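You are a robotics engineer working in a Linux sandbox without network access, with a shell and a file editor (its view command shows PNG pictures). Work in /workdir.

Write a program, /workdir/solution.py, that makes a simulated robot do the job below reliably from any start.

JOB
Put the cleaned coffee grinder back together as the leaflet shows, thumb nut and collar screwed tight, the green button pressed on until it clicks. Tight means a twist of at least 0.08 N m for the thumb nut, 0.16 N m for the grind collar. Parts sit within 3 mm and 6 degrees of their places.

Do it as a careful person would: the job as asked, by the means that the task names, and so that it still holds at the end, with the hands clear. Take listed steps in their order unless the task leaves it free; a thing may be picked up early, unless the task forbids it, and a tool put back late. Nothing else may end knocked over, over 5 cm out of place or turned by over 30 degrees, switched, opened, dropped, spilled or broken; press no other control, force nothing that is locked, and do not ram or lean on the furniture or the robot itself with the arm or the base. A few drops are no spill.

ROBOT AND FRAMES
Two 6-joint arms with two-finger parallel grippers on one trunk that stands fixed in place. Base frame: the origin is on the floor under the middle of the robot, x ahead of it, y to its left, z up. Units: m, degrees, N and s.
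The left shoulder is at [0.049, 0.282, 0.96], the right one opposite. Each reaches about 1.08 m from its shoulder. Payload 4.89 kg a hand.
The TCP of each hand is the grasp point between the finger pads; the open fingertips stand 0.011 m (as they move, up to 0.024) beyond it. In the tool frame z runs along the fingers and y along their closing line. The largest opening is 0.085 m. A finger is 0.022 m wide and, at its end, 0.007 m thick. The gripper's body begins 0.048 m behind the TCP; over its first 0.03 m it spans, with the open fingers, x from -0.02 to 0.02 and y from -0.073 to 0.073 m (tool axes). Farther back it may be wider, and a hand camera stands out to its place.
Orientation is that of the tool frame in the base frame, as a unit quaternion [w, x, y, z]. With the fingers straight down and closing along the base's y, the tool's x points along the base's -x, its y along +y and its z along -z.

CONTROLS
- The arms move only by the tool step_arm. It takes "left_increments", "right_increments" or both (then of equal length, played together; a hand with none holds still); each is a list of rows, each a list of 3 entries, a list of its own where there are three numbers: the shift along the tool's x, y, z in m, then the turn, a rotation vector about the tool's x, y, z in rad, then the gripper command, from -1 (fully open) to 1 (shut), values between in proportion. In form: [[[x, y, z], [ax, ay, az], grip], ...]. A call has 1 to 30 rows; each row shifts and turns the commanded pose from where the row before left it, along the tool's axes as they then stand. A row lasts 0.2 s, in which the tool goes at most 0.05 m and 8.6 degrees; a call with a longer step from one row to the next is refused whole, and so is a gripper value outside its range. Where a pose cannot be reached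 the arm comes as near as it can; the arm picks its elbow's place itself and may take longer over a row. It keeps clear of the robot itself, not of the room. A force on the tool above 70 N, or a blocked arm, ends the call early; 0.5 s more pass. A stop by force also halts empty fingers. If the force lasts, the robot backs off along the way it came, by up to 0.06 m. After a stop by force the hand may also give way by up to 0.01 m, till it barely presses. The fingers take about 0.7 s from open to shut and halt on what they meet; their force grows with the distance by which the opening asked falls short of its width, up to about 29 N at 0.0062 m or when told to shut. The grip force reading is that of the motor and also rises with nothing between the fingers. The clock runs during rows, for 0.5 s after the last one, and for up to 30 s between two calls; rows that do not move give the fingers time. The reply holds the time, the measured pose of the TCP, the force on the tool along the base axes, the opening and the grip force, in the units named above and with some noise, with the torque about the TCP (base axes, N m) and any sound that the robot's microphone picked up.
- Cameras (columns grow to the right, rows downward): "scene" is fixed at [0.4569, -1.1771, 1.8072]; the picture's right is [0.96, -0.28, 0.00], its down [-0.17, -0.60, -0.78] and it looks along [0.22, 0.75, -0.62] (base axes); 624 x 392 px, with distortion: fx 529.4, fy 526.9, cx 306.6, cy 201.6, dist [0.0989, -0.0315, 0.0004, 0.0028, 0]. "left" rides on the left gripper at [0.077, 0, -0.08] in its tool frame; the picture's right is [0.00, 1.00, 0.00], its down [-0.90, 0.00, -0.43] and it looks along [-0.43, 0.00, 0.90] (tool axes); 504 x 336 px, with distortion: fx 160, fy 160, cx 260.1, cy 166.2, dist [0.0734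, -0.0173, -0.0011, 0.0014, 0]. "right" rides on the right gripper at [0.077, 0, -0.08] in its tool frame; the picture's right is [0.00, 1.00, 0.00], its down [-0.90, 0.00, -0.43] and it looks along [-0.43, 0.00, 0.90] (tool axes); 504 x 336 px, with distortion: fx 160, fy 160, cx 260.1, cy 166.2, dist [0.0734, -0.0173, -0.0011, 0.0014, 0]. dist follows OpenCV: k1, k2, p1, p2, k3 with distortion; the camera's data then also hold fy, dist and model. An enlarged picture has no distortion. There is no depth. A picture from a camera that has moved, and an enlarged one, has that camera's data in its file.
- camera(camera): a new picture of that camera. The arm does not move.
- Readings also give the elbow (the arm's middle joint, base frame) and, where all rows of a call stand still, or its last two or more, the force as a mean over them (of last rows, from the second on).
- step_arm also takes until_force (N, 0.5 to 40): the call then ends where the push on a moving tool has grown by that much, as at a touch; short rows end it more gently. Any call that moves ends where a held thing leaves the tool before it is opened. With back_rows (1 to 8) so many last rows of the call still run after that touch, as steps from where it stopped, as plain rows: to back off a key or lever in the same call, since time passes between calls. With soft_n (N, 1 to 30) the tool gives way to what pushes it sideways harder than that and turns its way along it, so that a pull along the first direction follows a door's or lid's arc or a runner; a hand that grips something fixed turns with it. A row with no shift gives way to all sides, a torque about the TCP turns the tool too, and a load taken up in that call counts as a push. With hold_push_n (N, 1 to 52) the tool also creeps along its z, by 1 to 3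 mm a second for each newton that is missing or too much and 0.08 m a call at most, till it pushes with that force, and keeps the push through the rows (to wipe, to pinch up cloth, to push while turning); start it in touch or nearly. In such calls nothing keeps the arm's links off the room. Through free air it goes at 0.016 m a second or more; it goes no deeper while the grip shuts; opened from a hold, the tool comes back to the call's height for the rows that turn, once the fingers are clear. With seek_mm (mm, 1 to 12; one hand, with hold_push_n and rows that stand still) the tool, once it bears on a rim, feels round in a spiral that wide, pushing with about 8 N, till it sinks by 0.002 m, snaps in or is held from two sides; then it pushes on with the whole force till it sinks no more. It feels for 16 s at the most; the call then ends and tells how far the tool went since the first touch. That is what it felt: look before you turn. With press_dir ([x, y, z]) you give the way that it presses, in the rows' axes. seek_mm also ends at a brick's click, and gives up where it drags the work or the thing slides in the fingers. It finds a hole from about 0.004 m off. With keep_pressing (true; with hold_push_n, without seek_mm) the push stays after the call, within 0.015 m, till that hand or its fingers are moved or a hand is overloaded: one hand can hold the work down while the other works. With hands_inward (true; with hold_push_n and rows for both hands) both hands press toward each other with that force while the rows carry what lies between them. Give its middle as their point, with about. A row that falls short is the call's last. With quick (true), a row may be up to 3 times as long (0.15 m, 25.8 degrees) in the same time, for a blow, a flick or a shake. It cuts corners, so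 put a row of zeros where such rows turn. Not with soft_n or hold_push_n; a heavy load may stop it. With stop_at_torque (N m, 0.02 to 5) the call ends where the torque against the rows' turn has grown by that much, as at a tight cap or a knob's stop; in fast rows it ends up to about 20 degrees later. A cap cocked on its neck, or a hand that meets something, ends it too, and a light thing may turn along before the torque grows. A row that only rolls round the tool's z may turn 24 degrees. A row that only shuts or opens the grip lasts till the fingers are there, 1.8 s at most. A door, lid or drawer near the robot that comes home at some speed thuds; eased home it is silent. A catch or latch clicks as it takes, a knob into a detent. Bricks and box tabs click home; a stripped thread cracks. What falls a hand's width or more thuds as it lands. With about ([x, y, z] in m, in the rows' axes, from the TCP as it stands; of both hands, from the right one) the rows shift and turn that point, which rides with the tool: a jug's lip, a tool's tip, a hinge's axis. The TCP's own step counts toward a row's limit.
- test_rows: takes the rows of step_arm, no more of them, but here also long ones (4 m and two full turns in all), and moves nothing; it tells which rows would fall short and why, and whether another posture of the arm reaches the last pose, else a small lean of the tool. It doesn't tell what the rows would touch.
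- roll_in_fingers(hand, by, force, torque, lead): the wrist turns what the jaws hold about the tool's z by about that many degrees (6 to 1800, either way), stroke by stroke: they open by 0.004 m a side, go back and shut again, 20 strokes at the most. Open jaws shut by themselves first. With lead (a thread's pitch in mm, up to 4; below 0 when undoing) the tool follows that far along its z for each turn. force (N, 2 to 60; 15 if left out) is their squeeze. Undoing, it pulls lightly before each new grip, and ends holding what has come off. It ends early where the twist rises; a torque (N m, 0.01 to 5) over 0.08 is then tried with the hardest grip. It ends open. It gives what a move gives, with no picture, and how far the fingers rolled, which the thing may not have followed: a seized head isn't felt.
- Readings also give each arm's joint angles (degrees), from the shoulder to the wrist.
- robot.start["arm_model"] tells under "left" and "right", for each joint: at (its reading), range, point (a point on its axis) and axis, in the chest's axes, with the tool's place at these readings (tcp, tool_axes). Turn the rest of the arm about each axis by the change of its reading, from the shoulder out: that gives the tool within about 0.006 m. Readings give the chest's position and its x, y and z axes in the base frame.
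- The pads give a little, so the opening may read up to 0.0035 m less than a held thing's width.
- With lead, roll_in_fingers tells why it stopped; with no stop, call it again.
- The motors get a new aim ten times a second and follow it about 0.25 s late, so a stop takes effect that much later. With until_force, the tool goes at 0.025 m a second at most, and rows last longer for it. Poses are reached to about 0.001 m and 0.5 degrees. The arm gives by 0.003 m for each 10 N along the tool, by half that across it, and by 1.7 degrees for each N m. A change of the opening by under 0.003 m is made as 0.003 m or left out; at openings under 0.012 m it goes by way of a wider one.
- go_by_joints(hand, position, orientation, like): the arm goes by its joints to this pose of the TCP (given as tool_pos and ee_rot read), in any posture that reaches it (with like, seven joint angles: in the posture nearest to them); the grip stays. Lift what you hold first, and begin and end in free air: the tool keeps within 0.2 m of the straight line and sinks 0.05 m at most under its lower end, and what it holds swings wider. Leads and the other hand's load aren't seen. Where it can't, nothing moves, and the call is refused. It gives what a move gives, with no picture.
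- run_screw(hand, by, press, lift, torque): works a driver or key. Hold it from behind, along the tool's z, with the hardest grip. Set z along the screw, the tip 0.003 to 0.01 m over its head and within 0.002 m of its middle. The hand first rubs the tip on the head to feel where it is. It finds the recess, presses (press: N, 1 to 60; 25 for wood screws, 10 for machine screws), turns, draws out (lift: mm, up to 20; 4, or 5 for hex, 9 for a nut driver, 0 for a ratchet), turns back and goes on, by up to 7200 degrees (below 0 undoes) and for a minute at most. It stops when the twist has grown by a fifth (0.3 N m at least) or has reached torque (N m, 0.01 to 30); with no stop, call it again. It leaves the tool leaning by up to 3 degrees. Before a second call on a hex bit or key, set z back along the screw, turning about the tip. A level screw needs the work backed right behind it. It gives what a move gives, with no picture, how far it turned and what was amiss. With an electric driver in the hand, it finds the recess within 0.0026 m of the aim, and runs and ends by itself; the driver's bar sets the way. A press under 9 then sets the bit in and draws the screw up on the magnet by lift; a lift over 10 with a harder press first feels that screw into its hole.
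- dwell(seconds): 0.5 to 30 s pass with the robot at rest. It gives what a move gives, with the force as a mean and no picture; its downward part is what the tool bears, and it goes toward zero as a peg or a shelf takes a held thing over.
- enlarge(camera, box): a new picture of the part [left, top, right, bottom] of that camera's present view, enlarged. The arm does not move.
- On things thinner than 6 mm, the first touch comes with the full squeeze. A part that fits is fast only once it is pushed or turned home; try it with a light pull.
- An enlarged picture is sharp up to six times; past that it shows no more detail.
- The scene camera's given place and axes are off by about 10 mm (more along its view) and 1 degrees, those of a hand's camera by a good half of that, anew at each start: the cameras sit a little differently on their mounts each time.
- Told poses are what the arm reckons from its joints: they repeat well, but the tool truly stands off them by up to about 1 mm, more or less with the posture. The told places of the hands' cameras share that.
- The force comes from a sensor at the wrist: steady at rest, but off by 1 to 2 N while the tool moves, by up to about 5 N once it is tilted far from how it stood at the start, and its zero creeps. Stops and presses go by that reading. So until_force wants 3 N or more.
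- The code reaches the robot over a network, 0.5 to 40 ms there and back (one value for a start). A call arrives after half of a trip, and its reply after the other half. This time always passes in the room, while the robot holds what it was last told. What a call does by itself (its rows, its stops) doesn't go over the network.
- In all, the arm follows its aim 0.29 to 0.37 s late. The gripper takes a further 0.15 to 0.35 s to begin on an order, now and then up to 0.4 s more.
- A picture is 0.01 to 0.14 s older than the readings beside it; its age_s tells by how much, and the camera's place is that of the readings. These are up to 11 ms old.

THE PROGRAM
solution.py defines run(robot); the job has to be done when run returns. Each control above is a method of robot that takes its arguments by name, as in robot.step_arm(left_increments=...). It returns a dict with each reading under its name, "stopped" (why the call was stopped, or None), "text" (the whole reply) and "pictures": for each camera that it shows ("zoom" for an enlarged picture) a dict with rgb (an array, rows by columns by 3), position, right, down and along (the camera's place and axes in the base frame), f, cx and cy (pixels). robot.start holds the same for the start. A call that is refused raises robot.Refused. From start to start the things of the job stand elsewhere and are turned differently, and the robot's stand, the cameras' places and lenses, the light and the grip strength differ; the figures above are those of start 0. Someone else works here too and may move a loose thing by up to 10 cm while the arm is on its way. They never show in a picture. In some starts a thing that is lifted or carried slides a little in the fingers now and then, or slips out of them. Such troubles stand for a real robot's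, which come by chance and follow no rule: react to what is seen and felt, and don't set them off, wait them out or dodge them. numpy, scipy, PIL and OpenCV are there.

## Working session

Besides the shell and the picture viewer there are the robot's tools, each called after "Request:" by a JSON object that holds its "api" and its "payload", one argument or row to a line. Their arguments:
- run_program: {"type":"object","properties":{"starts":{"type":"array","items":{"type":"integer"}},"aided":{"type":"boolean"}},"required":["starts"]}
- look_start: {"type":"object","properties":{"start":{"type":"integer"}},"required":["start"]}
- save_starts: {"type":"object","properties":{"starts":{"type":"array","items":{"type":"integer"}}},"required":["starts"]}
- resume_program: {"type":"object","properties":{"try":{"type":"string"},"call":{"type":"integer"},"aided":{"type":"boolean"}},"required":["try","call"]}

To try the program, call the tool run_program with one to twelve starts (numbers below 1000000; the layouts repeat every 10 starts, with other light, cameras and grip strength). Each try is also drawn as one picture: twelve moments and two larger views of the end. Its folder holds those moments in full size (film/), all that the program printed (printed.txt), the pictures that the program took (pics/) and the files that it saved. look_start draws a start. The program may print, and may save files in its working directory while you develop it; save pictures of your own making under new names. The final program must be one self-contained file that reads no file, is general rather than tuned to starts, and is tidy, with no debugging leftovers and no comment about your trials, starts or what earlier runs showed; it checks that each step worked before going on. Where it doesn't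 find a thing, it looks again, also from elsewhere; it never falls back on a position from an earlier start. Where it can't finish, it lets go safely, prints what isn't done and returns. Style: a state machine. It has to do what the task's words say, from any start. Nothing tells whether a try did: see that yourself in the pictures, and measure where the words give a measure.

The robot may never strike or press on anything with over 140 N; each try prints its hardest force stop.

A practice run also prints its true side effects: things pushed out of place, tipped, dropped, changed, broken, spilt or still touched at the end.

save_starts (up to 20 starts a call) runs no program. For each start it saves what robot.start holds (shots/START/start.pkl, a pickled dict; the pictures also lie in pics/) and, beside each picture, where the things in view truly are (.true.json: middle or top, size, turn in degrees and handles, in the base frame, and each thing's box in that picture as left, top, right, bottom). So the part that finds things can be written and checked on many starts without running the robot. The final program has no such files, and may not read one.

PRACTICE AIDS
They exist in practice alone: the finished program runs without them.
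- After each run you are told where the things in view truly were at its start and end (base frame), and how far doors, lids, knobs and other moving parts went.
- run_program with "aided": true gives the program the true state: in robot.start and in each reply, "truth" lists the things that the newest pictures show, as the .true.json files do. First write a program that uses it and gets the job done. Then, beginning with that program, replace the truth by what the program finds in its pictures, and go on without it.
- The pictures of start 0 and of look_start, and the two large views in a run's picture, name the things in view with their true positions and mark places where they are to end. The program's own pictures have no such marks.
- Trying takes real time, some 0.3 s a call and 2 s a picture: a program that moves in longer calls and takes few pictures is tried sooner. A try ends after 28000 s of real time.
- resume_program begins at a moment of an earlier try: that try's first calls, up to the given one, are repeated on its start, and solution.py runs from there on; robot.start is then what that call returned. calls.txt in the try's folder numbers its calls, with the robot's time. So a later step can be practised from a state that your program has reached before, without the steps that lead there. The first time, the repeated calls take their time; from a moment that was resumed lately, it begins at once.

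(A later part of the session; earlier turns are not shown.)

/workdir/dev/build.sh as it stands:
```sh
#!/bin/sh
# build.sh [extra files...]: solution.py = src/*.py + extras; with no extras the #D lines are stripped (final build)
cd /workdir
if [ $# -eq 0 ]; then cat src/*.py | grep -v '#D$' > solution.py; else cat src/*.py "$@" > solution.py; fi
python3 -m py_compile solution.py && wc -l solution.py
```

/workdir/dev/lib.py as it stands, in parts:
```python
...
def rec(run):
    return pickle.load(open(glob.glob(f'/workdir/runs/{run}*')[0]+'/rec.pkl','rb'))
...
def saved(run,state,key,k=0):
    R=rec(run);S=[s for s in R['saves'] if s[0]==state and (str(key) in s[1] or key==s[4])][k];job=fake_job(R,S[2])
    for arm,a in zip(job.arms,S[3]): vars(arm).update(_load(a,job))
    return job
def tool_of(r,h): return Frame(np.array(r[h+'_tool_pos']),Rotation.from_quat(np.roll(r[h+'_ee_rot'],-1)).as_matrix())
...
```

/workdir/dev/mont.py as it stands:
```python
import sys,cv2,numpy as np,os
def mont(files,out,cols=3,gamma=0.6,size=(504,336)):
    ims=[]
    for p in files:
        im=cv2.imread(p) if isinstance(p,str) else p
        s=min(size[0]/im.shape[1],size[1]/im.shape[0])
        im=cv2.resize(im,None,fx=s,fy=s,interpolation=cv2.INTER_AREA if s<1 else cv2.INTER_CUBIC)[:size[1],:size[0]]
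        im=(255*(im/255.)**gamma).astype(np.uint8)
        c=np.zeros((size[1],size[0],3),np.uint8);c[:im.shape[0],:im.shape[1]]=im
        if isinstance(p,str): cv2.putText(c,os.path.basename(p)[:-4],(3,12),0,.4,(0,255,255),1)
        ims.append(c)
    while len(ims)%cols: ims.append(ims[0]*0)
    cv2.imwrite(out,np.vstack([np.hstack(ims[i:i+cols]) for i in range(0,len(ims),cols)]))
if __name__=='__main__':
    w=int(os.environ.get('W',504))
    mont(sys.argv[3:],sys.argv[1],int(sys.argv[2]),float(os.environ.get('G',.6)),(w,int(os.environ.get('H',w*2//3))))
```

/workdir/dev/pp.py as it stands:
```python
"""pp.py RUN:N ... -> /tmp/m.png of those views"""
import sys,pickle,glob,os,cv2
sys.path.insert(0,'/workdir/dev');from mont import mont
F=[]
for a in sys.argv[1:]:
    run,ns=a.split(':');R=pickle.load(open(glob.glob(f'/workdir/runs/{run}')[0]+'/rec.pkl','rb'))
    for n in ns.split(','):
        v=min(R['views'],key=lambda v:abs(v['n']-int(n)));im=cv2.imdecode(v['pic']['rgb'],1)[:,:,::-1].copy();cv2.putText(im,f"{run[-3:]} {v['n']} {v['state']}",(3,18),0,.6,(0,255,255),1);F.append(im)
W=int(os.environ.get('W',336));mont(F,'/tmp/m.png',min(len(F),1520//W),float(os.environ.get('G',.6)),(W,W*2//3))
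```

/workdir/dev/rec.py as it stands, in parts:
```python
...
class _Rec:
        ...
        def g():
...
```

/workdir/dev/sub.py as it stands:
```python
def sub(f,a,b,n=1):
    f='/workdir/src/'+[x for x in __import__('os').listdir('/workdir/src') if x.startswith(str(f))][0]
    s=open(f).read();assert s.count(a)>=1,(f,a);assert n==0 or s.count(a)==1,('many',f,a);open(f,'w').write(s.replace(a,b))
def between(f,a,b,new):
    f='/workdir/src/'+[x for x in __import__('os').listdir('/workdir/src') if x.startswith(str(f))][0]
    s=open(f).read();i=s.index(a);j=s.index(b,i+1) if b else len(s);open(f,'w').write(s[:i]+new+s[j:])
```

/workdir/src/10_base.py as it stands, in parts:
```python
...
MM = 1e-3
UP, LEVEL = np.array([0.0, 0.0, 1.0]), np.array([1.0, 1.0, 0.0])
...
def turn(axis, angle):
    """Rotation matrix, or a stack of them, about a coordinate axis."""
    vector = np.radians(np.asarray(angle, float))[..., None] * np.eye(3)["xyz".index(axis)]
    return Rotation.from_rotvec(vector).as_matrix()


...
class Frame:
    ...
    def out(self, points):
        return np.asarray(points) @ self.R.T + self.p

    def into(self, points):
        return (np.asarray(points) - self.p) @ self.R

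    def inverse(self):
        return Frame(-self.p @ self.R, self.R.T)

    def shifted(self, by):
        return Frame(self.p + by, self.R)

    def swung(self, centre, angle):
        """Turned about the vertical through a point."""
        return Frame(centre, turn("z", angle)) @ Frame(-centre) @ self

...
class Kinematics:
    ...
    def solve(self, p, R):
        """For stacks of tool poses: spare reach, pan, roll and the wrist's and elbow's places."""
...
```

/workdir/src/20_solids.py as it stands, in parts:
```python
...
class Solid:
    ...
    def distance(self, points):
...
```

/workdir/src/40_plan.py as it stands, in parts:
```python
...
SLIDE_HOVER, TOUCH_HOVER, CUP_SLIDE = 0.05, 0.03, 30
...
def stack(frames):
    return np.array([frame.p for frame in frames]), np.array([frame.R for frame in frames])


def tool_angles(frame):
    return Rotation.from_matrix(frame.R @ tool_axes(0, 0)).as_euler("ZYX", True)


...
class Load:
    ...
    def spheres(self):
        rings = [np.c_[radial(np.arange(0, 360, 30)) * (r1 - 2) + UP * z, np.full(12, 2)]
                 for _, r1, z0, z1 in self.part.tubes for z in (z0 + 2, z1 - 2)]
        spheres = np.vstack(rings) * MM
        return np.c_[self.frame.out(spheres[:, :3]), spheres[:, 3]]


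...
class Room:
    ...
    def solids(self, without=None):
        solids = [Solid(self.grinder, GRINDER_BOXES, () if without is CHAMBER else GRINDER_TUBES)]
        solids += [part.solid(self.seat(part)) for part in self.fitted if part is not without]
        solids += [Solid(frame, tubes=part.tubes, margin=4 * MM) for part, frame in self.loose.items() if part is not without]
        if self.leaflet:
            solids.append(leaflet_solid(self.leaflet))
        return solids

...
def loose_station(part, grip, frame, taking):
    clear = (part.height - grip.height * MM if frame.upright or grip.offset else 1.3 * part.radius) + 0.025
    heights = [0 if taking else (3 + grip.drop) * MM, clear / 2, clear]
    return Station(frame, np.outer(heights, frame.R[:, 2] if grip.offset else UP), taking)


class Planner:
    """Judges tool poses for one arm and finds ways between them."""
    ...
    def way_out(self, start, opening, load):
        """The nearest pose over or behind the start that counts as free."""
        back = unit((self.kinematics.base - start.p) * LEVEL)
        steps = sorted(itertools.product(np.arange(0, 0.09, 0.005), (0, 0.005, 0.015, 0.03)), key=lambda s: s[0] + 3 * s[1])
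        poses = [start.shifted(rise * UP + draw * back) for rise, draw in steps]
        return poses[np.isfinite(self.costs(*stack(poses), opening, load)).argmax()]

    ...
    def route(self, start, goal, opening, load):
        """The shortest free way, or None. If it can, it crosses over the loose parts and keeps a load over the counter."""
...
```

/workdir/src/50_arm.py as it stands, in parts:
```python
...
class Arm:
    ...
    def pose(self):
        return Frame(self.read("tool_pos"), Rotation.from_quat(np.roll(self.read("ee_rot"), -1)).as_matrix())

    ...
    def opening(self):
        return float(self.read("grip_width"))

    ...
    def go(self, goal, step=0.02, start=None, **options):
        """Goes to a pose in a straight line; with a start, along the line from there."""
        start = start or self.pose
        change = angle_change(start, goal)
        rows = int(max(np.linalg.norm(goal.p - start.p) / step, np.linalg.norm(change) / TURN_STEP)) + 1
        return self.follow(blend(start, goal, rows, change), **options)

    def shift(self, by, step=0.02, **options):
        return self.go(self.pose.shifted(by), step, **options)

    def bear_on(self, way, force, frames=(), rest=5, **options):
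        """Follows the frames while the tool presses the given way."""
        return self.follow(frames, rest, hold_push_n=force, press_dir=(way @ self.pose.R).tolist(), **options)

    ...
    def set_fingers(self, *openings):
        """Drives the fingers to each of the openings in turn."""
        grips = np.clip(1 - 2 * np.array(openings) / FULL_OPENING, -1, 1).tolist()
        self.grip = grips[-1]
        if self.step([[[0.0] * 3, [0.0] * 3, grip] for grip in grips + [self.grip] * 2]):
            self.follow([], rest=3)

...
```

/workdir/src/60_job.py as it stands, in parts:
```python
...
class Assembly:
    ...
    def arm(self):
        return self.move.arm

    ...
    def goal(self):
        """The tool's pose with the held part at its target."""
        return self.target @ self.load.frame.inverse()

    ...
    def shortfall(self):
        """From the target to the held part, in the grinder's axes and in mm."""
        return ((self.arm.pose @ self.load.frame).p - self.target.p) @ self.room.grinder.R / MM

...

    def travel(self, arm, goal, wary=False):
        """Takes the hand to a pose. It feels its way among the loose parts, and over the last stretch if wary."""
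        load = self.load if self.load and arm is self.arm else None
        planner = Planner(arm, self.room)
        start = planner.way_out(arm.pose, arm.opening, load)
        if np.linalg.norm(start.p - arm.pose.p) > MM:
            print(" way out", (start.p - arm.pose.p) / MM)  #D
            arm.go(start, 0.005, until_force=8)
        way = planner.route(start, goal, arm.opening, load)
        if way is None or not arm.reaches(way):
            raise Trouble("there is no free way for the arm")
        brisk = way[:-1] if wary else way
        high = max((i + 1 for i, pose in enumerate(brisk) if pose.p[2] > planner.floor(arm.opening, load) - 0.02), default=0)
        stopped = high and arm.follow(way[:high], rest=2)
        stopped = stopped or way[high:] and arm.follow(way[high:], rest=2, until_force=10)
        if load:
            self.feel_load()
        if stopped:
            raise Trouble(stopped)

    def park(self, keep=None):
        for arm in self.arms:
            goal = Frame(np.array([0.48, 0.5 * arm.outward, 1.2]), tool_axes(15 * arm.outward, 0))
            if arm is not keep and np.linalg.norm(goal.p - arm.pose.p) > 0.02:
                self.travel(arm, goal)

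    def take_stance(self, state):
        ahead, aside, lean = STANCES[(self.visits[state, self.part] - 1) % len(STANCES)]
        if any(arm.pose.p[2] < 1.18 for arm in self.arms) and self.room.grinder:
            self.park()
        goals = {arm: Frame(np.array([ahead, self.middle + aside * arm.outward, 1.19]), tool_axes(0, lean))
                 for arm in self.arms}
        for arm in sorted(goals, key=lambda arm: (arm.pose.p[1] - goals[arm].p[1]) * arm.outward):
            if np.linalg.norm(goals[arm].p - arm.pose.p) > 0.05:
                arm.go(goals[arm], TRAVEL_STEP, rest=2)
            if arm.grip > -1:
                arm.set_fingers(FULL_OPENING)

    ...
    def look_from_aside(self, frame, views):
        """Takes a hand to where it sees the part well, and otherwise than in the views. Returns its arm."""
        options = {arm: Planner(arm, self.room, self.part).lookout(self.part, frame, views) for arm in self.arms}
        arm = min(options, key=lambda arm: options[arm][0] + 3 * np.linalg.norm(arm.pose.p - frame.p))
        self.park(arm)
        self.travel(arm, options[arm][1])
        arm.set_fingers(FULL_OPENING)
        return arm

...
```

```bash
cd /workdir && dev/py <<'E'
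for e in rec('064_start153')['log']:
    r=e['reply']
    if 269<=e['n']<=298 and 'right_tool_pos' in r:
        h='left' if 'left_increments' in e['args'] else 'right'
        T={t['name']:t for t in r.get('truth') or []}
        print(e['n'],e['state'][:6],tool_of(r,h).p/MM,r[h+'_wrist_force'],r[h+'_grip_width'],*[(T[n]['centre'],T[n]['yaw'],T[n]['tilt']) if n in T else None for n in ('grinder body','ring burr','gasket')],r.get('heard') or '')
E
python3 dev/pp.py 064_start153:276,288,289,290,297,302,303,319; grep -h " grinder \[" runs/064_start153/log.txt | head -12
```

```text
269 nudge: [ 774.6   72.7 1227.5] [0.7, -0.2, 0.6] 0.036 ([0.736, -0.103, 0.917], -98.0, 0) ([0.775, -0.108, 0.993], 82.0, 0) ([0.774, -0.105, 1.009], -87.0, 9) 
271 nudge: [ 772.2 -102.  1053.2] [0.9, -0.1, 1.2] 0.036 ([0.736, -0.103, 0.917], -98.0, 0) ([0.775, -0.108, 0.993], 82.0, 0) ([0.774, -0.105, 1.009], -87.0, 9) 
272 nudge: [ 772.3 -101.5 1039.2] [1.0, -0.5, 2.3] 0.036 ([0.736, -0.103, 0.917], -98.0, 0) ([0.775, -0.108, 0.993], 82.0, 0) ([0.774, -0.106, 1.009], -86.0, 9) 
273 nudge: [ 774.4 -107.7 1037.2] [0.9, 0.0, 1.1] 0.036 ([0.736, -0.103, 0.917], -98.0, 0) ([0.775, -0.109, 0.993], 81.0, 0) ([0.776, -0.109, 1.006], -86.0, 0) 
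274 nudge: [ 774.1 -107.9 1053.5] [0.5, 0.3, 0.4] 0.036 ([0.736, -0.103, 0.917], -98.0, 0) ([0.775, -0.109, 0.993], 81.0, 0) ([0.776, -0.109, 1.006], -86.0, 0) 
275 nudge: [ 774.1 -107.9 1053.5] [0.6, 0.1, -0.1] 0.0592 ([0.736, -0.103, 0.917], -98.0, 0) ([0.775, -0.109, 0.993], 81.0, 0) ([0.776, -0.109, 1.006], -86.0, 0) 
278 approa [ 480.5  500.1 1199.6] [0.2, -0.4, -0.4] 0.0592 ([0.736, -0.103, 0.917], -98.0, 0) ([0.775, -0.109, 0.993], 81.0, 0) ([0.776, -0.109, 1.006], -86.0, 0) 
279 approa [ 479.6 -500.1 1198.6] [-0.3, 0.3, -0.8] 0.0764 ([0.736, -0.103, 0.917], -98.0, 0) ([0.775, -0.109, 0.993], 81.0, 0) ([0.776, -0.109, 1.006], -86.0, 0) 
281 approa [651.8  98.5 914.4] [-0.1, 0.2, 0.2] 0.0764 ([0.736, -0.103, 0.917], -98.0, 0) ([0.775, -0.109, 0.993], 81.0, 0) ([0.776, -0.109, 1.006], -86.0, 0) 
283 grasp: [651.8  97.  864.8] [-0.3, 0.0, 0.0] 0.0764 ([0.736, -0.103, 0.917], -98.0, 0) ([0.775, -0.109, 0.993], 81.0, 0) ([0.776, -0.109, 1.006], -86.0, 0) 
284 grasp: [651.9  97.1 865.1] [-0.3, -0.3, 0.1] 0.0596 ([0.736, -0.103, 0.917], -98.0, 0) ([0.775, -0.109, 0.993], 81.0, 0) ([0.776, -0.109, 1.006], -86.0, 0) 
285 grasp: [651.9  97.  914.5] [-0.3, 0.3, -1.3] 0.0596 ([0.736, -0.103, 0.917], -98.0, 0) ([0.775, -0.109, 0.993], 81.0, 0) ([0.776, -0.109, 1.006], -86.0, 0) 
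287 carry: [ 803.4 -136.7 1090.5] [-0.1, 0.0, -0.6] 0.0596 ([0.736, -0.103, 0.917], -98.0, 0) ([0.775, -0.109, 0.993], 81.0, 0) ([0.776, -0.109, 1.006], -86.0, 0) 
292 align: [ 788.7 -122.4 1081.1] [-0.4, 0.5, -0.7] 0.0596 ([0.736, -0.103, 0.917], -98.0, 0) ([0.775, -0.109, 0.993], 81.0, 0) ([0.776, -0.109, 1.006], -86.0, 0) 
293 align: [ 774.7 -110.  1071.7] [-0.4, 0.1, -0.6] 0.0596 ([0.736, -0.103, 0.917], -98.0, 0) ([0.775, -0.109, 0.993], 81.0, 0) ([0.776, -0.109, 1.006], -86.0, 0) 
294 seat:g [ 775.2 -108.8 1019.3] [-0.2, 0.0, 0.4] 0.0596 ([0.736, -0.103, 0.917], -98.0, 0) ([0.775, -0.109, 0.993], 81.0, 0) ([0.775, -0.109, 1.006], -86.0, 0) 
295 releas [ 774.6 -109.5 1019.3] [-0.3, 0.3, -0.2] 0.0696 ([0.741, -0.102, 0.917], -104.0, 0) ([0.781, -0.11, 1.026], 70.0, 27) ([0.78, -0.107, 1.04], -95.0, 29) 
296 releas [ 774.7 -109.5 1071.6] [-0.2, 0.4, -0.9] 0.0696 ([0.741, -0.102, 0.917], -104.0, 0) ([0.781, -0.11, 1.026], 70.0, 27) ([0.78, -0.107, 1.04], -95.0, 29) 
[39] carry [42] align  grinder [ 0.54 -0.18  1.43] -0.01 0.8
[67] carry [70] align  grinder [ 0.53  0.52 -0.23] 0.22 0.8
[94] carry [96] align  grinder [-0.91 -1.73 -0.26] -0.55 0.93
[115] carry [117] align  grinder [ 0.06 -0.11  0.18] 0.09 0.84
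[134] carry [136] align  grinder [-0.23  0.15  0.13] 0.12 0.91
 grinder [ 0.05  0.09 -0.13] -0.14 0.85
[228] carry [230] align  grinder [ 0.12  1.16 -0.44] 0.37 0.78
[250] carry [252] align  grinder [-0.7  -0.09  0.82] -0.53 0.85
 grinder [ 0.16  0.55 -0.8 ] 0.41 0.37
[285] carry [287] align  grinder [ 0.22 -2.61  0.56] -0.36 0.79
 grinder [ 2.41 -4.93 -0.72] -0.52 0.13
 grinder [-0.66  1.73 -0.28] -2.62 0.21
```

View /tmp/m.png

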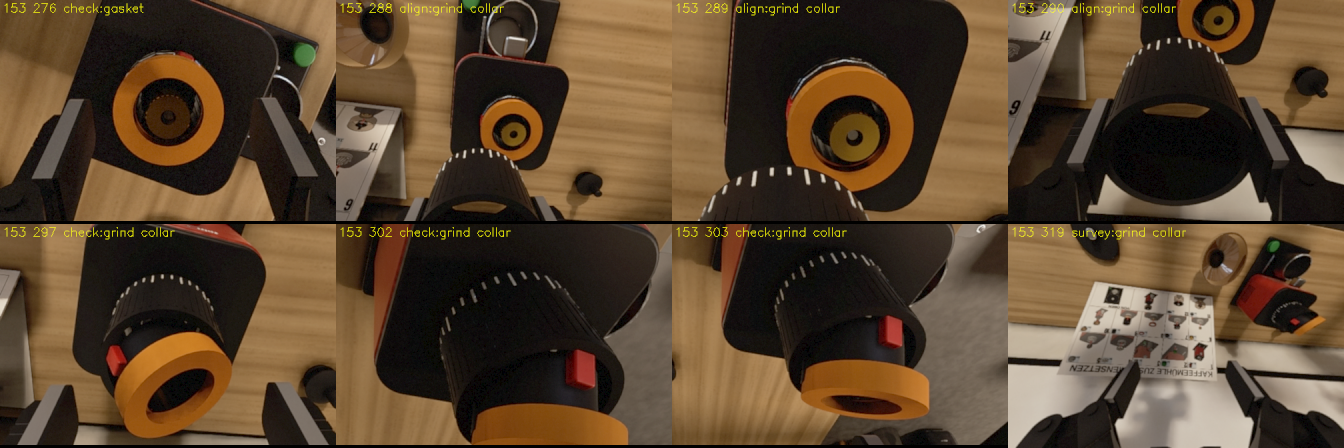

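```bash
cd /workdir && cat > dev/t_jolt.py <<'E'
from lib import *
import glob
n=0
for d in sorted(sum([glob.glob(f'/workdir/runs/{p}') for p in sys.argv[1:]],[])):
    run=d.split('/')[-1]
    try: R=rec(run)
    except Exception: continue
    last=None;out=[];n+=1
    for e in R['log']:
        T={t['name']:t for t in e['reply'].get('truth') or []};b=T.get('grinder body')
        if not b: continue
        v=np.r_[np.array(b['centre'])/MM,b['yaw']]
        if last is not None and np.abs(v-last).sum()>1.5 and not e['state'].startswith('make'): out.append(f"{e['n']} {e['state']} {(v-last).round()}")
        last=v
    if out: print(run,*out[:3])
print(n)
E
cd dev; python3 t_jolt.py '034_*' '035_*' '042_*' '049_*' '050_*' '063_*' '064_*'
```

```text
042_start95 83 carry:grounds cup [-2. -1.  2.  0.] 87 align:grounds cup [ 2.  0. -2.  0.]
042_start98 337 screw:grind collar [-1. -1.  0. -1.]
049_start101 45 seat:green button [ 0.  1.  0. -1.]
049_start105 62 carry:grounds cup [-2.  0.  2.  0.] 66 align:grounds cup [ 2. -1. -2.  0.]
049_start109 326 seat:grind collar [ 0.  1.  0. -1.]
050_start115 62 carry:grounds cup [-2. -2.  1. -1.]
063_start145 69 carry:grounds cup [-2.  0.  2.  0.] 74 align:grounds cup [ 2.  0. -2.  0.]
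064_start152 358 screw:grind collar [ 1.  2.  0. -1.]
064_start153 295 release:grind collar [ 5.  1.  0. -6.]
064_start155 68 carry:grounds cup [-2.  1.  2.  0.] 73 align:grounds cup [ 2. -1. -2.  0.]
064_start158 90 approach:paddle wheel [0. 1. 0. 1.] 286 seat:grind collar [-1.  1.  0.  0.]
70
```

```bash
cd /workdir && dev/py <<'E'
for run,n in (('064_start155',68),('063_start145',69),('049_start105',62)):
    R=rec(run);key=[s[0] for s in R['saves'] if s[0].lower()=='align'][0]
    job=saved(run,key,'cup');job.__class__=Assembly;arm=job.arm;G=job.room.grinder
    for e in R['log']:
        if n<=e['n']<=n+6 and 'left_tool_pos' in e['reply']:
            r=e['reply'];h=arm.side;T=tool_of(r,h);print(e['n'],h,G.into(T.p)/MM,tool_angles(T),r[h+'_wrist_force'],r[h+'_wrist_torque'],r[h+'_joint angles'],r[h+'_elbow'])
    T=arm.pose;spare,_,roll,pts=arm.kinematics.solve(*stack([T]));print([(G.into(p[0])/MM).round() for p in pts],spare)
    A=np.vstack([pts[0],pts[1],*np.linspace(pts[2],pts[3],6)]);print(job.room.solids()[0].distance(A)/MM)
E
grep -n -B2 -A48 "^class Kinematics" src/*.py | cut -d- -f3- | cut -c1-160
```

```text
68 right [ 99.38  -2.34 148.45] [165.14  -9.75  -0.23] [12.5, 1.3, 0.6] [-0.01, -0.15, -0.01] [1.5, 54.6, 0.0, 32.7, 78.0, 87.1, -163.8] [0.4061, -0.4041, 1.2061]
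73 right [114.42  -0.11  95.35] [164.3  -10.78  -0.02] [0.1, -0.1, -0.4] [0.01, 0.02, 0.02] [1.4, 59.4, 0.0, 31.2, 80.2, 86.8, -163.1] [0.425, -0.404, 1.1769]
74 right [118.56  -0.16  80.05] [164.32 -10.43  -0.07] [-0.5, 0.0, -0.6] [0.01, -0.07, 0.02] [1.4, 60.0, 0.0, 32.2, 82.4, 86.9, -163.1] [0.4281, -0.404, 1.172]
[array([140.,  -8., 387.]), array([ 42., -24., 403.]), array([  63., -150.,  403.]), array([-323., -219.,  385.])] [0.03]
[239.44 217.79 265.39 263.63 277.91 302.19 342.68 394.61]
69 right [ 99.08  -3.35 148.32] [165.23  -8.99   0.24] [13.7, 1.4, 1.8] [0.03, -0.11, -0.04] [1.6, 53.9, 0.0, 34.0, 79.2, 87.6, -163.8] [0.4031, -0.4031, 1.21]
74 right [110.33   0.1   94.42] [164.74 -10.26   0.33] [-0.2, -0.3, -0.7] [0.06, -0.02, -0.02] [1.7, 58.1, 0.0, 33.6, 81.8, 87.3, -163.3] [0.4208, -0.4031, 1.185]
75 right [114.08  -1.64  80.22] [164.66  -9.97  -0.05] [0.0, -0.8, -0.6] [0.12, 0.01, -0.02] [1.4, 58.5, 0.0, 35.1, 84.0, 87.2, -163.6] [0.4219, -0.404, 1.182]
[array([137.,  -7., 387.]), array([ 39., -23., 402.]), array([  59., -148.,  402.]), array([-327., -216.,  388.])] [0.04]
[237.96 216.44 263.2  262.79 278.22 303.75 345.18 397.76]
62 right [ 99.09  -2.21 147.55] [165.37  -9.15  -0.1 ] [12.4, 1.8, 0.8] [-0.02, -0.16, -0.04] [1.6, 54.0, 0.0, 33.8, 79.1, 87.3, -164.0] [0.404, -0.404, 1.2101]
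66 right [109.93  -1.83  94.25] [164.04 -10.74   0.23] [-0.3, -0.4, 0.0] [0.03, -0.05, 0.0] [1.4, 58.3, 0.0, 33.3, 81.2, 87.1, -162.8] [0.4211, -0.4039, 1.1829]
67 right [115.33  -1.45  79.85] [163.95 -10.44  -0.04] [-0.2, 0.2, -0.2] [-0.06, -0.03, 0.04] [1.3, 59.2, 0.0, 33.8, 83.0, 86.8, -163.0] [0.425, -0.4049, 1.178]
68 right [81.87 -1.58 78.75] [164.54  -9.85  -0.05] [0.6, 0.0, -1.0] [0.0, 0.02, 0.0] [1.7, 52.1, 0.0, 47.6, 90.3, 87.0, -163.1] [0.3949, -0.4028, 1.2208]
[array([137.,  -8., 387.]), array([ 40., -23., 402.]), array([  59., -148.,  402.]), array([-327., -216.,  387.])] [0.04]
[237.54 215.82 262.77 262.32 277.69 303.26 344.74 397.38]


src/10_base.py:120:class Kinematics:
    """Closed-form reach test for one arm in its elbow-up posture."""

    def __init__(self, model, chest):
        point, axis = np.array(model["point"]), np.array(model["axis"])
        self.base = point[0] + chest
        self.sideways = (point - point[0]) @ axis[1]
        in_plane = point - np.outer(self.sideways, axis[1])
        self.upper, self.fore = np.linalg.norm(in_plane[[3, 4]] - in_plane[[1, 3]], axis=1)
        self.wrist, self.hand = np.abs(axis[5:] @ (model["tcp"] - point[5]))

    def solve(self, p, R):
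        """For stacks of tool poses: spare reach, pan, roll and the wrist's and elbow's places."""
        z = R[:, :, 2]
        centre = p - self.hand * z
        flat = np.linalg.norm((centre - self.base)[:, :2], axis=1)
        pan = heading(centre - self.base) - np.degrees(np.arcsin(np.clip(self.sideways[6] / flat, -1, 1)))
        ahead, left = turn("z", pan)[:, :, 0], turn("z", pan)[:, :, 1]
        link = unit(np.cross(z, left))
        knuckle = centre - self.wrist * link
        out, rise = ((knuckle - self.base) * ahead).sum(1), knuckle[:, 2] - self.base[2]
        stretch = np.hypot(out, rise)
        bend = (self.upper ** 2 + stretch ** 2 - self.fore ** 2) / (2 * self.upper * stretch)
        slope = np.arctan2(rise, out) + np.arccos(np.clip(bend, -1, 1))
        elbow = self.base + self.upper * (np.cos(slope)[:, None] * ahead + np.sin(slope)[:, None] * UP)
        forearm_end = knuckle + (self.sideways[4] - self.sideways[5]) * left
        roll = np.degrees(np.arctan2(-(R[:, :, 1] * link).sum(1), -(R[:, :, 0] * link).sum(1)))
        folded = np.abs((z * left).sum(1)) - np.sin(np.radians(MOST_FOLD))
        spare = np.min([self.upper + self.fore - stretch, stretch - 0.25, -folded / 2], 0)
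        return spare, pan, roll, (centre, knuckle, forearm_end, elbow)
```

```bash
cd /workdir && python3 - <<'E'
import sys; sys.path.insert(0,'dev')
from sub import *
sub(40,'''for z in (z0 + 2, z1 - 2)]''','''for z in np.linspace(z0 + 2, z1 - 2, 2 + (z1 - z0) // 18)]''')
E
dev/build.sh dev/rec.py; cat > dev/t_force.py <<'E'
from lib import *
import glob,collections
worst=collections.defaultdict(list)
for d in sorted(sum([glob.glob(f'/workdir/runs/{p}') for p in sys.argv[1:]],[])):
    run=d.split('/')[-1]
    try: R=rec(run)
    except Exception: continue
    for e in R['log']:
        for h in ('left','right'):
            f=e['reply'].get(h+'_wrist_force')
            if f and np.linalg.norm(f)>7: worst[e['state']].append((round(float(np.linalg.norm(f))),run[-3:],e['n']))
for k,v in sorted(worst.items()): print(k,len(v),len({x[1] for x in v}),*[f'{a}N@{b}:{c}' for a,b,c in sorted(v,reverse=True)[:4]])
E
cd dev; python3 t_force.py '049_*' '050_*' '063_*' '064_*'; cd ..; python3 dev/resume.py 064_start153 SEAT collar; cat dev/resume.py
```

```text
2280 solution.py
approach:paddle wheel 3 3 9N@108:103 8N@148:83 7N@158:90
carry:grind collar 1 1 18N@119:300
carry:grounds cup 4 4 14N@145:69 13N@155:68 13N@115:62 13N@105:62
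make_room: 15 7 15N@149:37 15N@119:35 15N@116:35 14N@156:37
nudge:gasket 2 2 8N@141:298 8N@133:303
press:green button 59 39 30N@154:67 30N@146:97 30N@116:89 30N@111:52
screw:grind collar 31 13 12N@116:320 10N@152:354 10N@116:317 10N@110:284
screw:thumb nut 27 7 10N@142:386 10N@142:383 10N@142:347 10N@101:214
seat:bean hopper 1 1 8N@151:468
seat:finger guard 1 1 9N@112:503
"""resume.py RUN STATE PART [extra.py...] : builds a solution that resumes at the last such state (or STATE = call number)"""
import sys,pickle,zlib,base64,subprocess,glob
run=glob.glob(f'/workdir/runs/{sys.argv[1]}*')[0];R=pickle.load(open(run+'/rec.pkl','rb'))
S=[s for s in R['saves'] if s[0]==sys.argv[2] and (sys.argv[3] in s[1] or sys.argv[3]==str(s[4]))][0]
blob=base64.b64encode(zlib.compress(pickle.dumps((R['start'],S[0],S[2],S[3],S[4])))).decode()
open('/tmp/res.py','w').write(f'_RESUME="{blob}"\n')
subprocess.run(['/workdir/dev/build.sh','dev/rec.py','/tmp/res.py']+sys.argv[4:])
print('try',run.split('/')[-1],'call',S[4])Traceback (most recent call last):
  File "/workdir/dev/resume.py", line 4, in <module>
    S=[s for s in R['saves'] if s[0]==sys.argv[2] and (sys.argv[3] in s[1] or sys.argv[3]==str(s[4]))][0]
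      ~~~~~~~~~~~~~~~~~~~~~~~~~~~~~~~~~~~~~~~~~~~~~~~~~~~~~~~~~~~~~~~~~~~~~~~~~~~~~~~~~~~~~~~~~~~~~~~~^^^
IndexError: list index out of range
```

```bash
cd /workdir && dev/py <<'E'
for run,a,b in (('064_start158',87,93),('064_start148',81,86),('050_start119',297,307)):
    for e in rec(run)['log']:
        r=e['reply']
        if a<=e['n']<=b and 'left_tool_pos' in r and e['call']=='step_arm':
            B=[t for t in r['truth'] if t['name']=='grinder body'][0];Rz=turn('z',B['yaw']-90);G=Frame(np.r_[B['centre'][:2],.822]-.04*Rz[:,0],Rz)
            h='left' if 'left_increments' in e['args'] else 'right';T=G.inverse()@tool_of(r,h)
            print(e['n'],e['state'][:8],h,(T.p/MM).round(),tool_angles(T).round(),r[h+'_grip_width'],r[h+'_wrist_force'],r[h+'_wrist_torque'],len(e['args'][h+'_increments']),(r['stopped'] or '')[:30])
E
grep -A12 "==== grounds cup" runs/064_start158/log.txt | cut -c1-170
```

```text
87 release: left [111.   1.  90.] [75. 40. -0.] 0.0152 [-1.1, -0.4, -0.9] [-0.05, -0.1, 0.11] 3 
88 release: left [109.   2. 123.] [75. 40. -0.] 0.0152 [-0.6, 0.1, -1.2] [-0.13, -0.06, 0.08] 7 
90 approach left [111.  -0. 122.] [74. 40. -1.] 0.0577 [6.6, 0.4, -2.3] [-0.07, -0.07, 0.05] 3 
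91 approach left [110.  -1. 143.] [74. 40. -1.] 0.0577 [1.1, 0.1, -1.4] [-0.19, -0.05, 0.05] 5 
93 approach left [ -3. 230.  98.] [50.  0. -0.] 0.0577 [-0.4, 0.4, 0.2] [-0.05, -0.05, -0.01] 12 
81 release: left [112.   2. 122.] [74. 40. -1.] 0.0151 [0.2, 1.4, -1.2] [-0.28, 0.05, 0.06] 7 
83 approach left [114.   2. 121.] [75. 40. -1.] 0.0567 [7.9, -0.1, -2.5] [-0.24, 0.04, 0.08] 3 
84 approach left [112.   2. 143.] [74. 40. -0.] 0.0572 [2.0, 1.5, 0.3] [-0.24, 0.11, 0.02] 5 
86 approach left [ -6. 230.  98.] [51.  0.  0.] 0.0572 [-0.6, 0.2, 0.4] [-0.04, -0.08, 0.03] 12 
300 carry:gr left [ -5. -15. 246.] [ 61. -36.  -2.] 0.0588 [1.6, -7.0, 16.0] [-0.72, 0.27, -0.05] 6 
304 align:gr left [ -5. -13. 245.] [ 61. -37.  -1.] 0.0592 [1.9, 0.2, -0.6] [-0.06, 0.12, -0.04] 3 stopped in row 2 (left hand): 
305 recover: left [ -5. -13. 245.] [ 61. -37.  -1.] 0.0592 [1.3, 0.7, -1.0] [-0.12, 0.08, -0.08] 4 
306 carry:gr left [  43. -182.  119.] [ 62. -35.  -0.] 0.0592 [1.6, 0.7, -0.5] [-0.12, 0.14, -0.05] 10 
307 carry:gr left [  43. -182.   79.] [ 62. -36.   0.] 0.0592 [1.5, 0.6, -0.6] [-0.1, 0.13, -0.05] 3 
[66] next_part [66] plan ==== grounds cup left [157.5  40.    0. ] 6 -40 5.74 None
[66] approach  seen grounds cup [ 2.25 -1.62] 0.79
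[70] grasp  width 0.0097 37.9 [-0.69 -0.21  0.23] [0.1  0.09 0.06]
[73] carry [76] align  grinder [-0.34  0.22 -0.66] -0.25 0.68
 in hand [-0.81 -1.25  2.29] 0.0 0.61
[82] slide_in    [84] stop: row 25 (left hand): touch
 in [-2.87  0.48  3.37]
   [86] stop: row 7 (left hand): touch
 down [ 0.44  0.23 -1.94]
[86] release [88] check  sits [ 0.92 -0.94 -0.17] 0.0 0.65 True
    truth xy [86.17 -0.83] z [14. 84.] tilt 0 yaw -164 body [0.809, 0.144] 96.0
[89] next_part [89] plan ==== paddle wheel left [57.  0.  0.] 41 0 0.02 None
[89] approach  way out [ 0.  0. 20.]
```

```bash
cd /workdir && python3 - <<'E'
import sys; sys.path.insert(0,'dev')
from sub import *
sub(60,'''    def travel(self, arm, goal, wary=False):
        """Takes the hand to a pose. It feels its way among the loose parts, and over the last stretch if wary."""
        load = self.load if self.load and arm is self.arm else None
        planner = Planner(arm, self.room)
        start = planner.way_out(arm.pose, arm.opening, load)
        if np.linalg.norm(start.p - arm.pose.p) > MM:
            print(" way out", (start.p - arm.pose.p) / MM)  #D
            arm.go(start, 0.005, until_force=8)
        way = planner.route(start, goal, arm.opening, load)
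''','''    def get_clear(self, arm, opening, load=None):
        """Eases the hand to the nearest pose that leaves room for the opening. Returns that pose."""
        clear = Planner(arm, self.room).way_out(arm.pose, opening, load)
        if np.linalg.norm(clear.p - arm.pose.p) > MM:
            print(" way out", (clear.p - arm.pose.p) / MM)  #D
            arm.go(clear, 0.005, until_force=8)
        return clear

    def travel(self, arm, goal, wary=False):
        """Takes the hand to a pose. It feels its way among the loose parts, and over the last stretch if wary."""
        load = self.load if self.load and arm is self.arm else None
        planner = Planner(arm, self.room)
        way = planner.route(self.get_clear(arm, arm.opening, load), goal, arm.opening, load)
''')
sub(60,'''    def take_stance(self, state):''','''    def reach(self, arm, goal, opening):
        """Gets the other arm out of the way, and takes the empty hand to a pose with its fingers so far apart."""
        self.park(arm)
        self.get_clear(arm, max(opening, arm.opening))
        arm.set_fingers(opening)
        self.travel(arm, goal)

    def take_stance(self, state):''')
sub(60,'''        self.park(arm)
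        arm.set_fingers(move.grip.wide)
        self.travel(arm, hold.shifted(SLIDE_HOVER * UP))
''','''        self.reach(arm, hold.shifted(SLIDE_HOVER * UP), move.grip.wide)
''')
sub(60,'''        self.park(arm)
        arm.set_fingers(move.grip.wide)
        self.travel(arm, (before @ move.grasp).shifted(loose_station(part, move.grip, before, True).track[-1]))
''','''        hover = loose_station(part, move.grip, before, True).track[-1]
        self.reach(arm, (before @ move.grasp).shifted(hover), move.grip.wide)
''')
sub(60,'''        self.park(arm)
        arm.set_fingers(move.grip.width * MM)
        self.travel(arm, hover)
''','''        self.reach(arm, hover, move.grip.width * MM)
''')
sub(60,'''        self.park(arm)
        arm.set_fingers(0)
        self.travel(arm, pose.shifted(0.015 * UP))
''','''        self.reach(arm, pose.shifted(0.015 * UP), 0)
''')
sub(60,'''        self.park(arm)
        arm.set_fingers(slack)
        self.travel(arm, stroke[0].shifted(0.035 * UP))
''','''        self.reach(arm, stroke[0].shifted(0.035 * UP), slack)
''')
E
cat src/50_arm.py; echo "_STOP=lambda s,p: 'screw' in str(s).lower() or 'recover' in str(s).lower() or 'plan' in str(s).lower()" > /tmp/stop.py; grep -n "_STOP" dev/rec.py; python3 dev/resume.py 064_start153 seat collar /tmp/stop.py
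```

```text
# ---------------------------------------------------------------- an arm with its hand and camera

class Arm:
    def __init__(self, robot, side):
        self.robot, self.side = robot, side
        self.outward = 1 if side == "left" else -1
        self.reply = robot.start
        self.kinematics = Kinematics(robot.start["arm_model"][side], np.array(robot.start["chest position"]))
        self.lens = robot.start["pictures"][side]
        self.mount = CAMERA_MOUNT
        self.grip = -1.0
        self.sounds = ""

    def read(self, name):
        return np.array(self.reply[f"{self.side}_{name}"], float)

    @property
    def pose(self):
        return Frame(self.read("tool_pos"), Rotation.from_quat(np.roll(self.read("ee_rot"), -1)).as_matrix())

    @property
    def opening(self):
        return float(self.read("grip_width"))

    @property
    def force(self):
        return self.read("mean force" if f"{self.side}_mean force" in self.reply else "wrist_force")

    @property
    def holding(self):
        return self.opening > 1.5 * MM and self.read("grasp_force") > 0.8

    def rows(self, poses):
        return [[a.into(b.p).tolist(), Rotation.from_matrix(a.R.T @ b.R).as_rotvec().round(9).tolist(), self.grip]
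                for a, b in zip(poses, poses[1:])]

    def reaches(self, way):
        """Whether the robot's own test finds the way within reach and clear of the other arm."""
        rows = self.rows([self.pose, *reversed(way[::-(len(way) // 30 + 1)])])
        return "fall short" not in self.robot.test_rows(**{f"{self.side}_increments": rows})["text"]

    def step(self, rows, **options):
        """Plays the rows. Returns why they were stopped, if they were."""
        for first in range(0, len(rows), 30):
            self.reply = self.robot.step_arm(**{f"{self.side}_increments": rows[first:first + 30]}, **options)
            self.sounds += str(self.reply.get("heard", ""))
            if self.reply["stopped"]:
                return self.reply["stopped"]
        return None

    def follow(self, frames, rest=0, **options):
        """Takes the tool through the frames, one a row unless that is too far, then rests some rows."""
        poses = [self.pose]
        for frame in frames:
            change = angle_change(poses[-1], frame)
            rows = int(max(np.linalg.norm(frame.p - poses[-1].p) / 0.049, np.linalg.norm(change) / 8.4)) + 1
            poses += blend(poses[-1], frame, rows, change)
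        poses += poses[-1:] * rest
        stopped = self.step(self.rows(poses), **options)
        if stopped and "left the tool" in stopped and self.holding:
            gaps = [np.linalg.norm(frame.p - self.pose.p) + 0.1 * np.linalg.norm(frame.R - self.pose.R) for frame in frames]
            return self.follow(frames[np.argmin(gaps):], rest, **options) if gaps else None
        return stopped

    def go(self, goal, step=0.02, start=None, **options):
        """Goes to a pose in a straight line; with a start, along the line from there."""
        start = start or self.pose
        change = angle_change(start, goal)
        rows = int(max(np.linalg.norm(goal.p - start.p) / step, np.linalg.norm(change) / TURN_STEP)) + 1
        return self.follow(blend(start, goal, rows, change), **options)

    def shift(self, by, step=0.02, **options):
        return self.go(self.pose.shifted(by), step, **options)

    def bear_on(self, way, force, frames=(), rest=5, **options):
        """Follows the frames while the tool presses the given way."""
        return self.follow(frames, rest, hold_push_n=force, press_dir=(way @ self.pose.R).tolist(), **options)

    def twist(self, centre):
        """The torque on the tool about the vertical through a point."""
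        return (self.read("wrist_torque") + np.cross(self.pose.p - centre, self.force))[2]

    def steady_twist(self, centre):
        values = []
        for _ in range(3):
            self.follow([], rest=2)
            values.append(self.twist(centre))
        return np.mean(values)

    def set_fingers(self, *openings):
        """Drives the fingers to each of the openings in turn."""
        grips = np.clip(1 - 2 * np.array(openings) / FULL_OPENING, -1, 1).tolist()
        self.grip = grips[-1]
        if self.step([[[0.0] * 3, [0.0] * 3, grip] for grip in grips + [self.grip] * 2]):
            self.follow([], rest=3)

    def zoom(self, point, radius):
        """An enlarged picture of a ball round the point."""
        lens = View(self.lens, self.pose @ self.mount)
        half = lens.size / 2 * np.clip(2 * radius * lens.pixels_per_metre(point) / lens.size[1], 1 / 6, 1)
        middle = np.clip(lens.project(point), half, lens.size - half)
        box = np.clip(np.r_[middle - half, middle + half], 0, np.tile(lens.size, 2))
        return self.robot.enlarge(camera=self.side, box=box.tolist())["pictures"]["zoom"]

    def look(self, point=None, radius=None, blockers=()):
        """A view from the hand's camera: the whole of it, or enlarged round a point."""
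        picture = self.zoom(point, radius) if radius else self.robot.camera(camera=self.side)["pictures"][self.side]
        tool = Frame(self.pose.p, told_camera(picture).R @ CAMERA_MOUNT.R.T)
        return View(picture, tool @ self.mount, [hand_solid(tool, self.opening), *blockers])

    def look_in_hand(self, point, radius):
        """An enlarged view round a point, both in the tool frame."""
        return View(self.zoom(self.pose.out(point), radius), self.mount, [hand_solid(Frame(), self.opening)])

    def calibrate(self):
        """Measures how the camera sits on the open hand. Returns whether that worked."""
        pictures = [self.zoom(self.pose.out([0, side * 0.046, -0.01]), 0.027) for side in (-1, 1)]
        self.mount, quality = calibrate_on_fingers(pictures, CAMERA_MOUNT, self.opening)
        return quality > 0.7
44:_STOP = None
78:            if _STOP and _STOP(name, part): return None
2284 solution.py
try 064_start153 call 293
```

Request:
{"api": "resume_program", "payload": {
  "try": "064_start153",
  "call": 293,
  "aided": true
}}

```text
start 153: the program ran to its end; ended at 575 s after 6 calls; force stops 0; side effects: none; picture: runs/065_start153/film.png
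truly, at the start (base frame, m): grinder body middle [0.736, -0.103, 0.917], turned -98.0 degrees; paddle wheel middle [0.943, -0.124, 0.828], turned -55.0 degrees; cone burr middle [0.801, 0.029, 0.831], turned -63.0 degrees; ring burr middle [0.92, 0.197, 0.835], turned 102.0 degrees; gasket middle [0.771, 0.264, 0.827], turned -87.0 degrees; bean hopper middle [0.674, -0.278, 0.864], turned -85.0 degrees; finger guard middle [0.936, 0.083, 0.849], turned 27.0 degrees; hopper lid middle [0.62, -0.617, 0.836], turned 76.0 degrees; grounds cup middle [0.905, 0.333, 0.857], turned -126.0 degrees; thumb nut middle [0.626, -0.383, 0.829], turned 29.0 degrees; grind collar middle [0.652, 0.098, 0.847], turned -73.0 degrees; start button middle [0.728, 0.167, 0.829], turned 28.0 degrees
truly, at the end (base frame, m): grinder body middle [0.736, -0.103, 0.917], turned -98.0 degrees; cone burr middle [0.775, -0.108, 0.993], turned -65.0 degrees; ring burr middle [0.775, -0.109, 0.993], turned 81.0 degrees; gasket middle [0.775, -0.109, 1.006], turned -86.0 degrees; bean hopper middle [0.674, -0.278, 0.864], turned -85.0 degrees; finger guard middle [0.936, 0.083, 0.849], turned 27.0 degrees; hopper lid middle [0.62, -0.617, 0.836], turned 76.0 degrees; grounds cup middle [0.691, -0.097, 0.871], turned -140.0 degrees; thumb nut middle [0.775, -0.108, 1.009], turned 28.0 degrees; grind collar middle [0.775, -0.108, 1.001], turned -74.0 degrees; start button middle [0.648, -0.143, 0.844], turned 27.0 degrees
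truly, parts that move: top workshop drawer slides from 0 (shut) to 306 (open) mm: 0 at the start, 0 to 0 on the way, 0 at the end; top plan drawer slides from 0 (shut) to 306 (open) mm: 0 at the start, 0 to 0 on the way, 0 at the end; third workshop drawer slides from 0 (shut) to 306 (open) mm: 0 at the start, 0 to 0 on the way, 0 at the end; third plan drawer slides from 0 (shut) to 306 (open) mm: 0 at the start, 0 to 0 on the way, 0 at the end; top guest drawer slides from 0 (shut) to 306 (open) mm: 0 at the start, 0 to 0 on the way, 0 at the end; third guest drawer slides from 0 (shut) to 306 (open) mm: 0 at the start, 0 to 0 on the way, 0 at the end
last finish:grind collar calls 299 time 575.3 cpu 1
```

```bash
cd /workdir && cat > dev/x_collar.py <<'E'
def _HOOK(job):
    rng=np.random.default_rng(3);arm=job.arm;goal=job.goal;T=job.robot.truth
    def st(): return [(np.round(np.array(T[n]['centre'])/MM).astype(int).tolist(),int(T[n]['yaw']),T[n]['tilt']) for n in ('grinder body','ring burr','gasket','grind collar')]
    for i in range(40):
        off=np.r_[rng.normal(0,.5,2),0]*MM;g=goal.shifted(off);hover=g.shifted((.056 if i==0 else .02)*UP)
        if i and arm.go(hover,.003,until_force=10): print('STUCK');break
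        arm.go(g.shifted(.5*MM*UP),.002,hover,until_force=5);a=st();f=arm.force;z=job.shortfall
        arm.set_fingers(job.move.grip.slack);b=st()
        print(i,z,f,a[3],b[3],*([] if a[:3]==b[:3] else ['CH',a[:3],b[:3]]))
        if b[1][0][2]>996: print('BOOM');break
        arm.go(goal.shifted(4*MM*UP),.002,rest=1);arm.set_fingers(0)
    arm.set_fingers(job.move.grip.slack)
E
python3 dev/resume.py 064_start153 seat collar dev/x_collar.py
```

```text
2295 solution.py
try 064_start153 call 293
```

Request:
{"api": "resume_program", "payload": {
  "try": "064_start153",
  "call": 293,
  "aided": true
}}

```text
start 153: the program ran to its end; ended at 575 s after 6 calls; force stops 0; side effects: none; picture: runs/066_start153/film.png
truly, at the start (base frame, m): grinder body middle [0.736, -0.103, 0.917], turned -98.0 degrees; paddle wheel middle [0.943, -0.124, 0.828], turned -55.0 degrees; cone burr middle [0.801, 0.029, 0.831], turned -63.0 degrees; ring burr middle [0.92, 0.197, 0.835], turned 102.0 degrees; gasket middle [0.771, 0.264, 0.827], turned -87.0 degrees; bean hopper middle [0.674, -0.278, 0.864], turned -85.0 degrees; finger guard middle [0.936, 0.083, 0.849], turned 27.0 degrees; hopper lid middle [0.62, -0.617, 0.836], turned 76.0 degrees; grounds cup middle [0.905, 0.333, 0.857], turned -126.0 degrees; thumb nut middle [0.626, -0.383, 0.829], turned 29.0 degrees; grind collar middle [0.652, 0.098, 0.847], turned -73.0 degrees; start button middle [0.728, 0.167, 0.829], turned 28.0 degrees
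truly, at the end (base frame, m): grinder body middle [0.736, -0.103, 0.917], turned -98.0 degrees; cone burr middle [0.775, -0.108, 0.993], turned -65.0 degrees; ring burr middle [0.775, -0.109, 0.993], turned 81.0 degrees; gasket middle [0.776, -0.109, 1.006], turned -86.0 degrees; bean hopper middle [0.674, -0.278, 0.864], turned -85.0 degrees; finger guard middle [0.936, 0.083, 0.849], turned 27.0 degrees; hopper lid middle [0.62, -0.617, 0.836], turned 76.0 degrees; grounds cup middle [0.691, -0.097, 0.871], turned -140.0 degrees; thumb nut middle [0.775, -0.108, 1.009], turned 28.0 degrees; grind collar middle [0.775, -0.108, 1.001], turned -75.0 degrees; start button middle [0.648, -0.143, 0.844], turned 27.0 degrees; top plan drawer middle [0.723, -0.074, 0.693], slid to 0.0 (shut 0.0, open 0.306); leaflet middle [0.859, -0.486, 0.955], turned -97.0 degrees
truly, parts that move: top plan drawer slides from 0 (shut) to 306 (open) mm: 0 at the start, 0 to 0 on the way, 0 at the end
last  calls 299 time 574.9 cpu 0
```

```bash
cd /workdir && grep -v "stop: row" runs/066_start153/log.txt | cut -c1-300 | awk 'NR<6 || /CH|BOOM|STUCK/' | cut -c1-290 | head -20; wc -l runs/066_start153/log.txt; dev/py <<'E'
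for e in rec('064_start153')['log']:
    if e['n'] in (294,295): print(e['reply']['text'][:900]);print([t for t in e['reply']['truth'] if 'collar' in t['name']])
E
```

```text
0 [-0.84 -0.43  8.91] [-1.1  1.6 -0.5] ([776, -109, 1007], -74, 0) ([775, -108, 1001], -75, 0)
STUCK
4 runs/066_start153/log.txt
time_s: 567.4
left_tool_pos: [0.4802, 0.4998, 1.1999]
left_ee_rot: [-0.002, -0.133, 0.991, 0.0]
left_wrist_force: [0.1, -0.2, -0.2]
left_wrist_torque: [0.04, -0.03, 0.01]
left_grip_width: 0.0592
left_grasp_force: 0.0
left_joint angles: [-29.0, -10.8, 0.0, 91.3, 80.3, 90.0, -13.7]
left_elbow: [-0.006, 0.3752, 1.3769]
right_tool_pos: [0.7752, -0.1088, 1.0193]
right_ee_rot: [0.001, 0.003, 1.0, -0.002]
right_wrist_force: [-0.2, 0.0, 0.4]
right_wrist_torque: [0.03, -0.03, 0.0]
right_grip_width: 0.0596
right_grasp_force: 40.5
right_joint angles: [13.7, 40.7, 0.0, 52.4, 93.1, 90.2, 14.1]
right_elbow: [0.327, -0.3479, 1.282]
right joints allow a turn about the tool's z of: [160.0, -190.0]
chest position: [-0.0002, -0.0, 0.9601]
chest axes: [[1.0, 0.0, 0.0], [0.0, 1.0, 0.0], [0.0, 0.0, 1.0]]
stopped in row 28 (right hand): the force on the tool changed by as much as was asked; the commanded pose 
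[{'name': 'grind collar', 'centre': [0.775, -0.108, 1.001], 'size': [0.06, 0.06, 0.05], 'yaw': -74.0, 'tilt': 0, 'foot_top_z': [0.976, 1.026]}]
time_s: 568.9
left_tool_pos: [0.4802, 0.4998, 1.1999]
left_ee_rot: [-0.002, -0.133, 0.991, 0.0]
left_wrist_force: [0.1, -0.1, -0.1]
left_mean force: [-0.02, -0.08, -0.26]
left_wrist_torque: [0.01, 0.0, 0.0]
left_grip_width: 0.0592
left_grasp_force: 0.0
left_joint angles: [-29.0, -10.8, 0.0, 91.3, 80.3, 90.0, -13.7]
left_elbow: [-0.006, 0.3752, 1.3769]
right_tool_pos: [0.7746, -0.1095, 1.0193]
right_ee_rot: [0.001, 0.003, 1.0, -0.002]
right_wrist_force: [-0.3, 0.3, -0.2]
right_mean force: [-0.5, 0.15, 0.28]
right_wrist_torque: [-0.04, -0.05, -0.02]
right_grip_width: 0.0696
right_grasp_force: 0.0
right_joint angles: [13.7, 40.6, 0.0, 52.6, 93.2, 90.2, 14.1]
right_elbow: [0.327, -0.348, 1.2831]
right joints allow a turn about the tool's z of: [160.0, -190.0]
chest position: [-0.0002, -0.0, 0.9601]
chest axes: [[1.0, 0.0, 0.0], [0.0, 1.0, 0.0], [0.0, 0.0, 1.0]]
[{'name': 'grind collar', 'centre': [0.78, -0.112, 1.001], 'size': [0.06, 0.06, 0.05], 'yaw': -80.0, 'tilt': 0, 'foot_top_z': [0.976, 1.026]}]
```

```bash
cd /workdir && cat > dev/x_collar.py <<'E'
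def _HOOK(job):
    rng=np.random.default_rng(3);arm=job.arm;goal=job.goal;T=job.robot.truth;axis=job.room.grinder.p
    def st(): return [(np.round(np.array(T[n]['centre'])/MM).astype(int).tolist(),int(T[n]['yaw']),T[n]['tilt']) for n in ('grinder body','ring burr','gasket','grind collar')]
    for i in range(50):
        off=np.r_[rng.normal(0,.5,2),0]*MM*bool(i);g=goal.shifted(off);hover=g.shifted((.056 if i==0 else .02)*UP)
        if i:
            for k in range(4):
                s=arm.pose;arm.bear_on(UP,4,[s.swung(s.p,a) for a in range(6,31,6)],rest=2)
                if not arm.shift(.012*UP,.003,until_force=8): break
            else: print('STUCK');break
            arm.go(hover,.003,rest=1)
        arm.go(g.shifted(.5*MM*UP),.002,hover,until_force=5)
        if job.shortfall[2]>7: arm.bear_on(-UP,6,seek_mm=3);print('sought')
        a=st();f=arm.force;z=job.shortfall
        arm.set_fingers(job.move.grip.slack);b=st()
        print(i,z,f,a[3],b[3],*([] if a[:3]==b[:3] else ['CH',*[(x,y) for x,y in zip(a[:3],b[:3]) if x!=y]]))
        if b[1][0][2]>996: print('BOOM');break
        arm.set_fingers(0)
    arm.set_fingers(job.move.grip.slack)
E
python3 dev/resume.py 064_start153 seat collar dev/x_collar.py
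```

```text
2302 solution.py
try 064_start153 call 293
```

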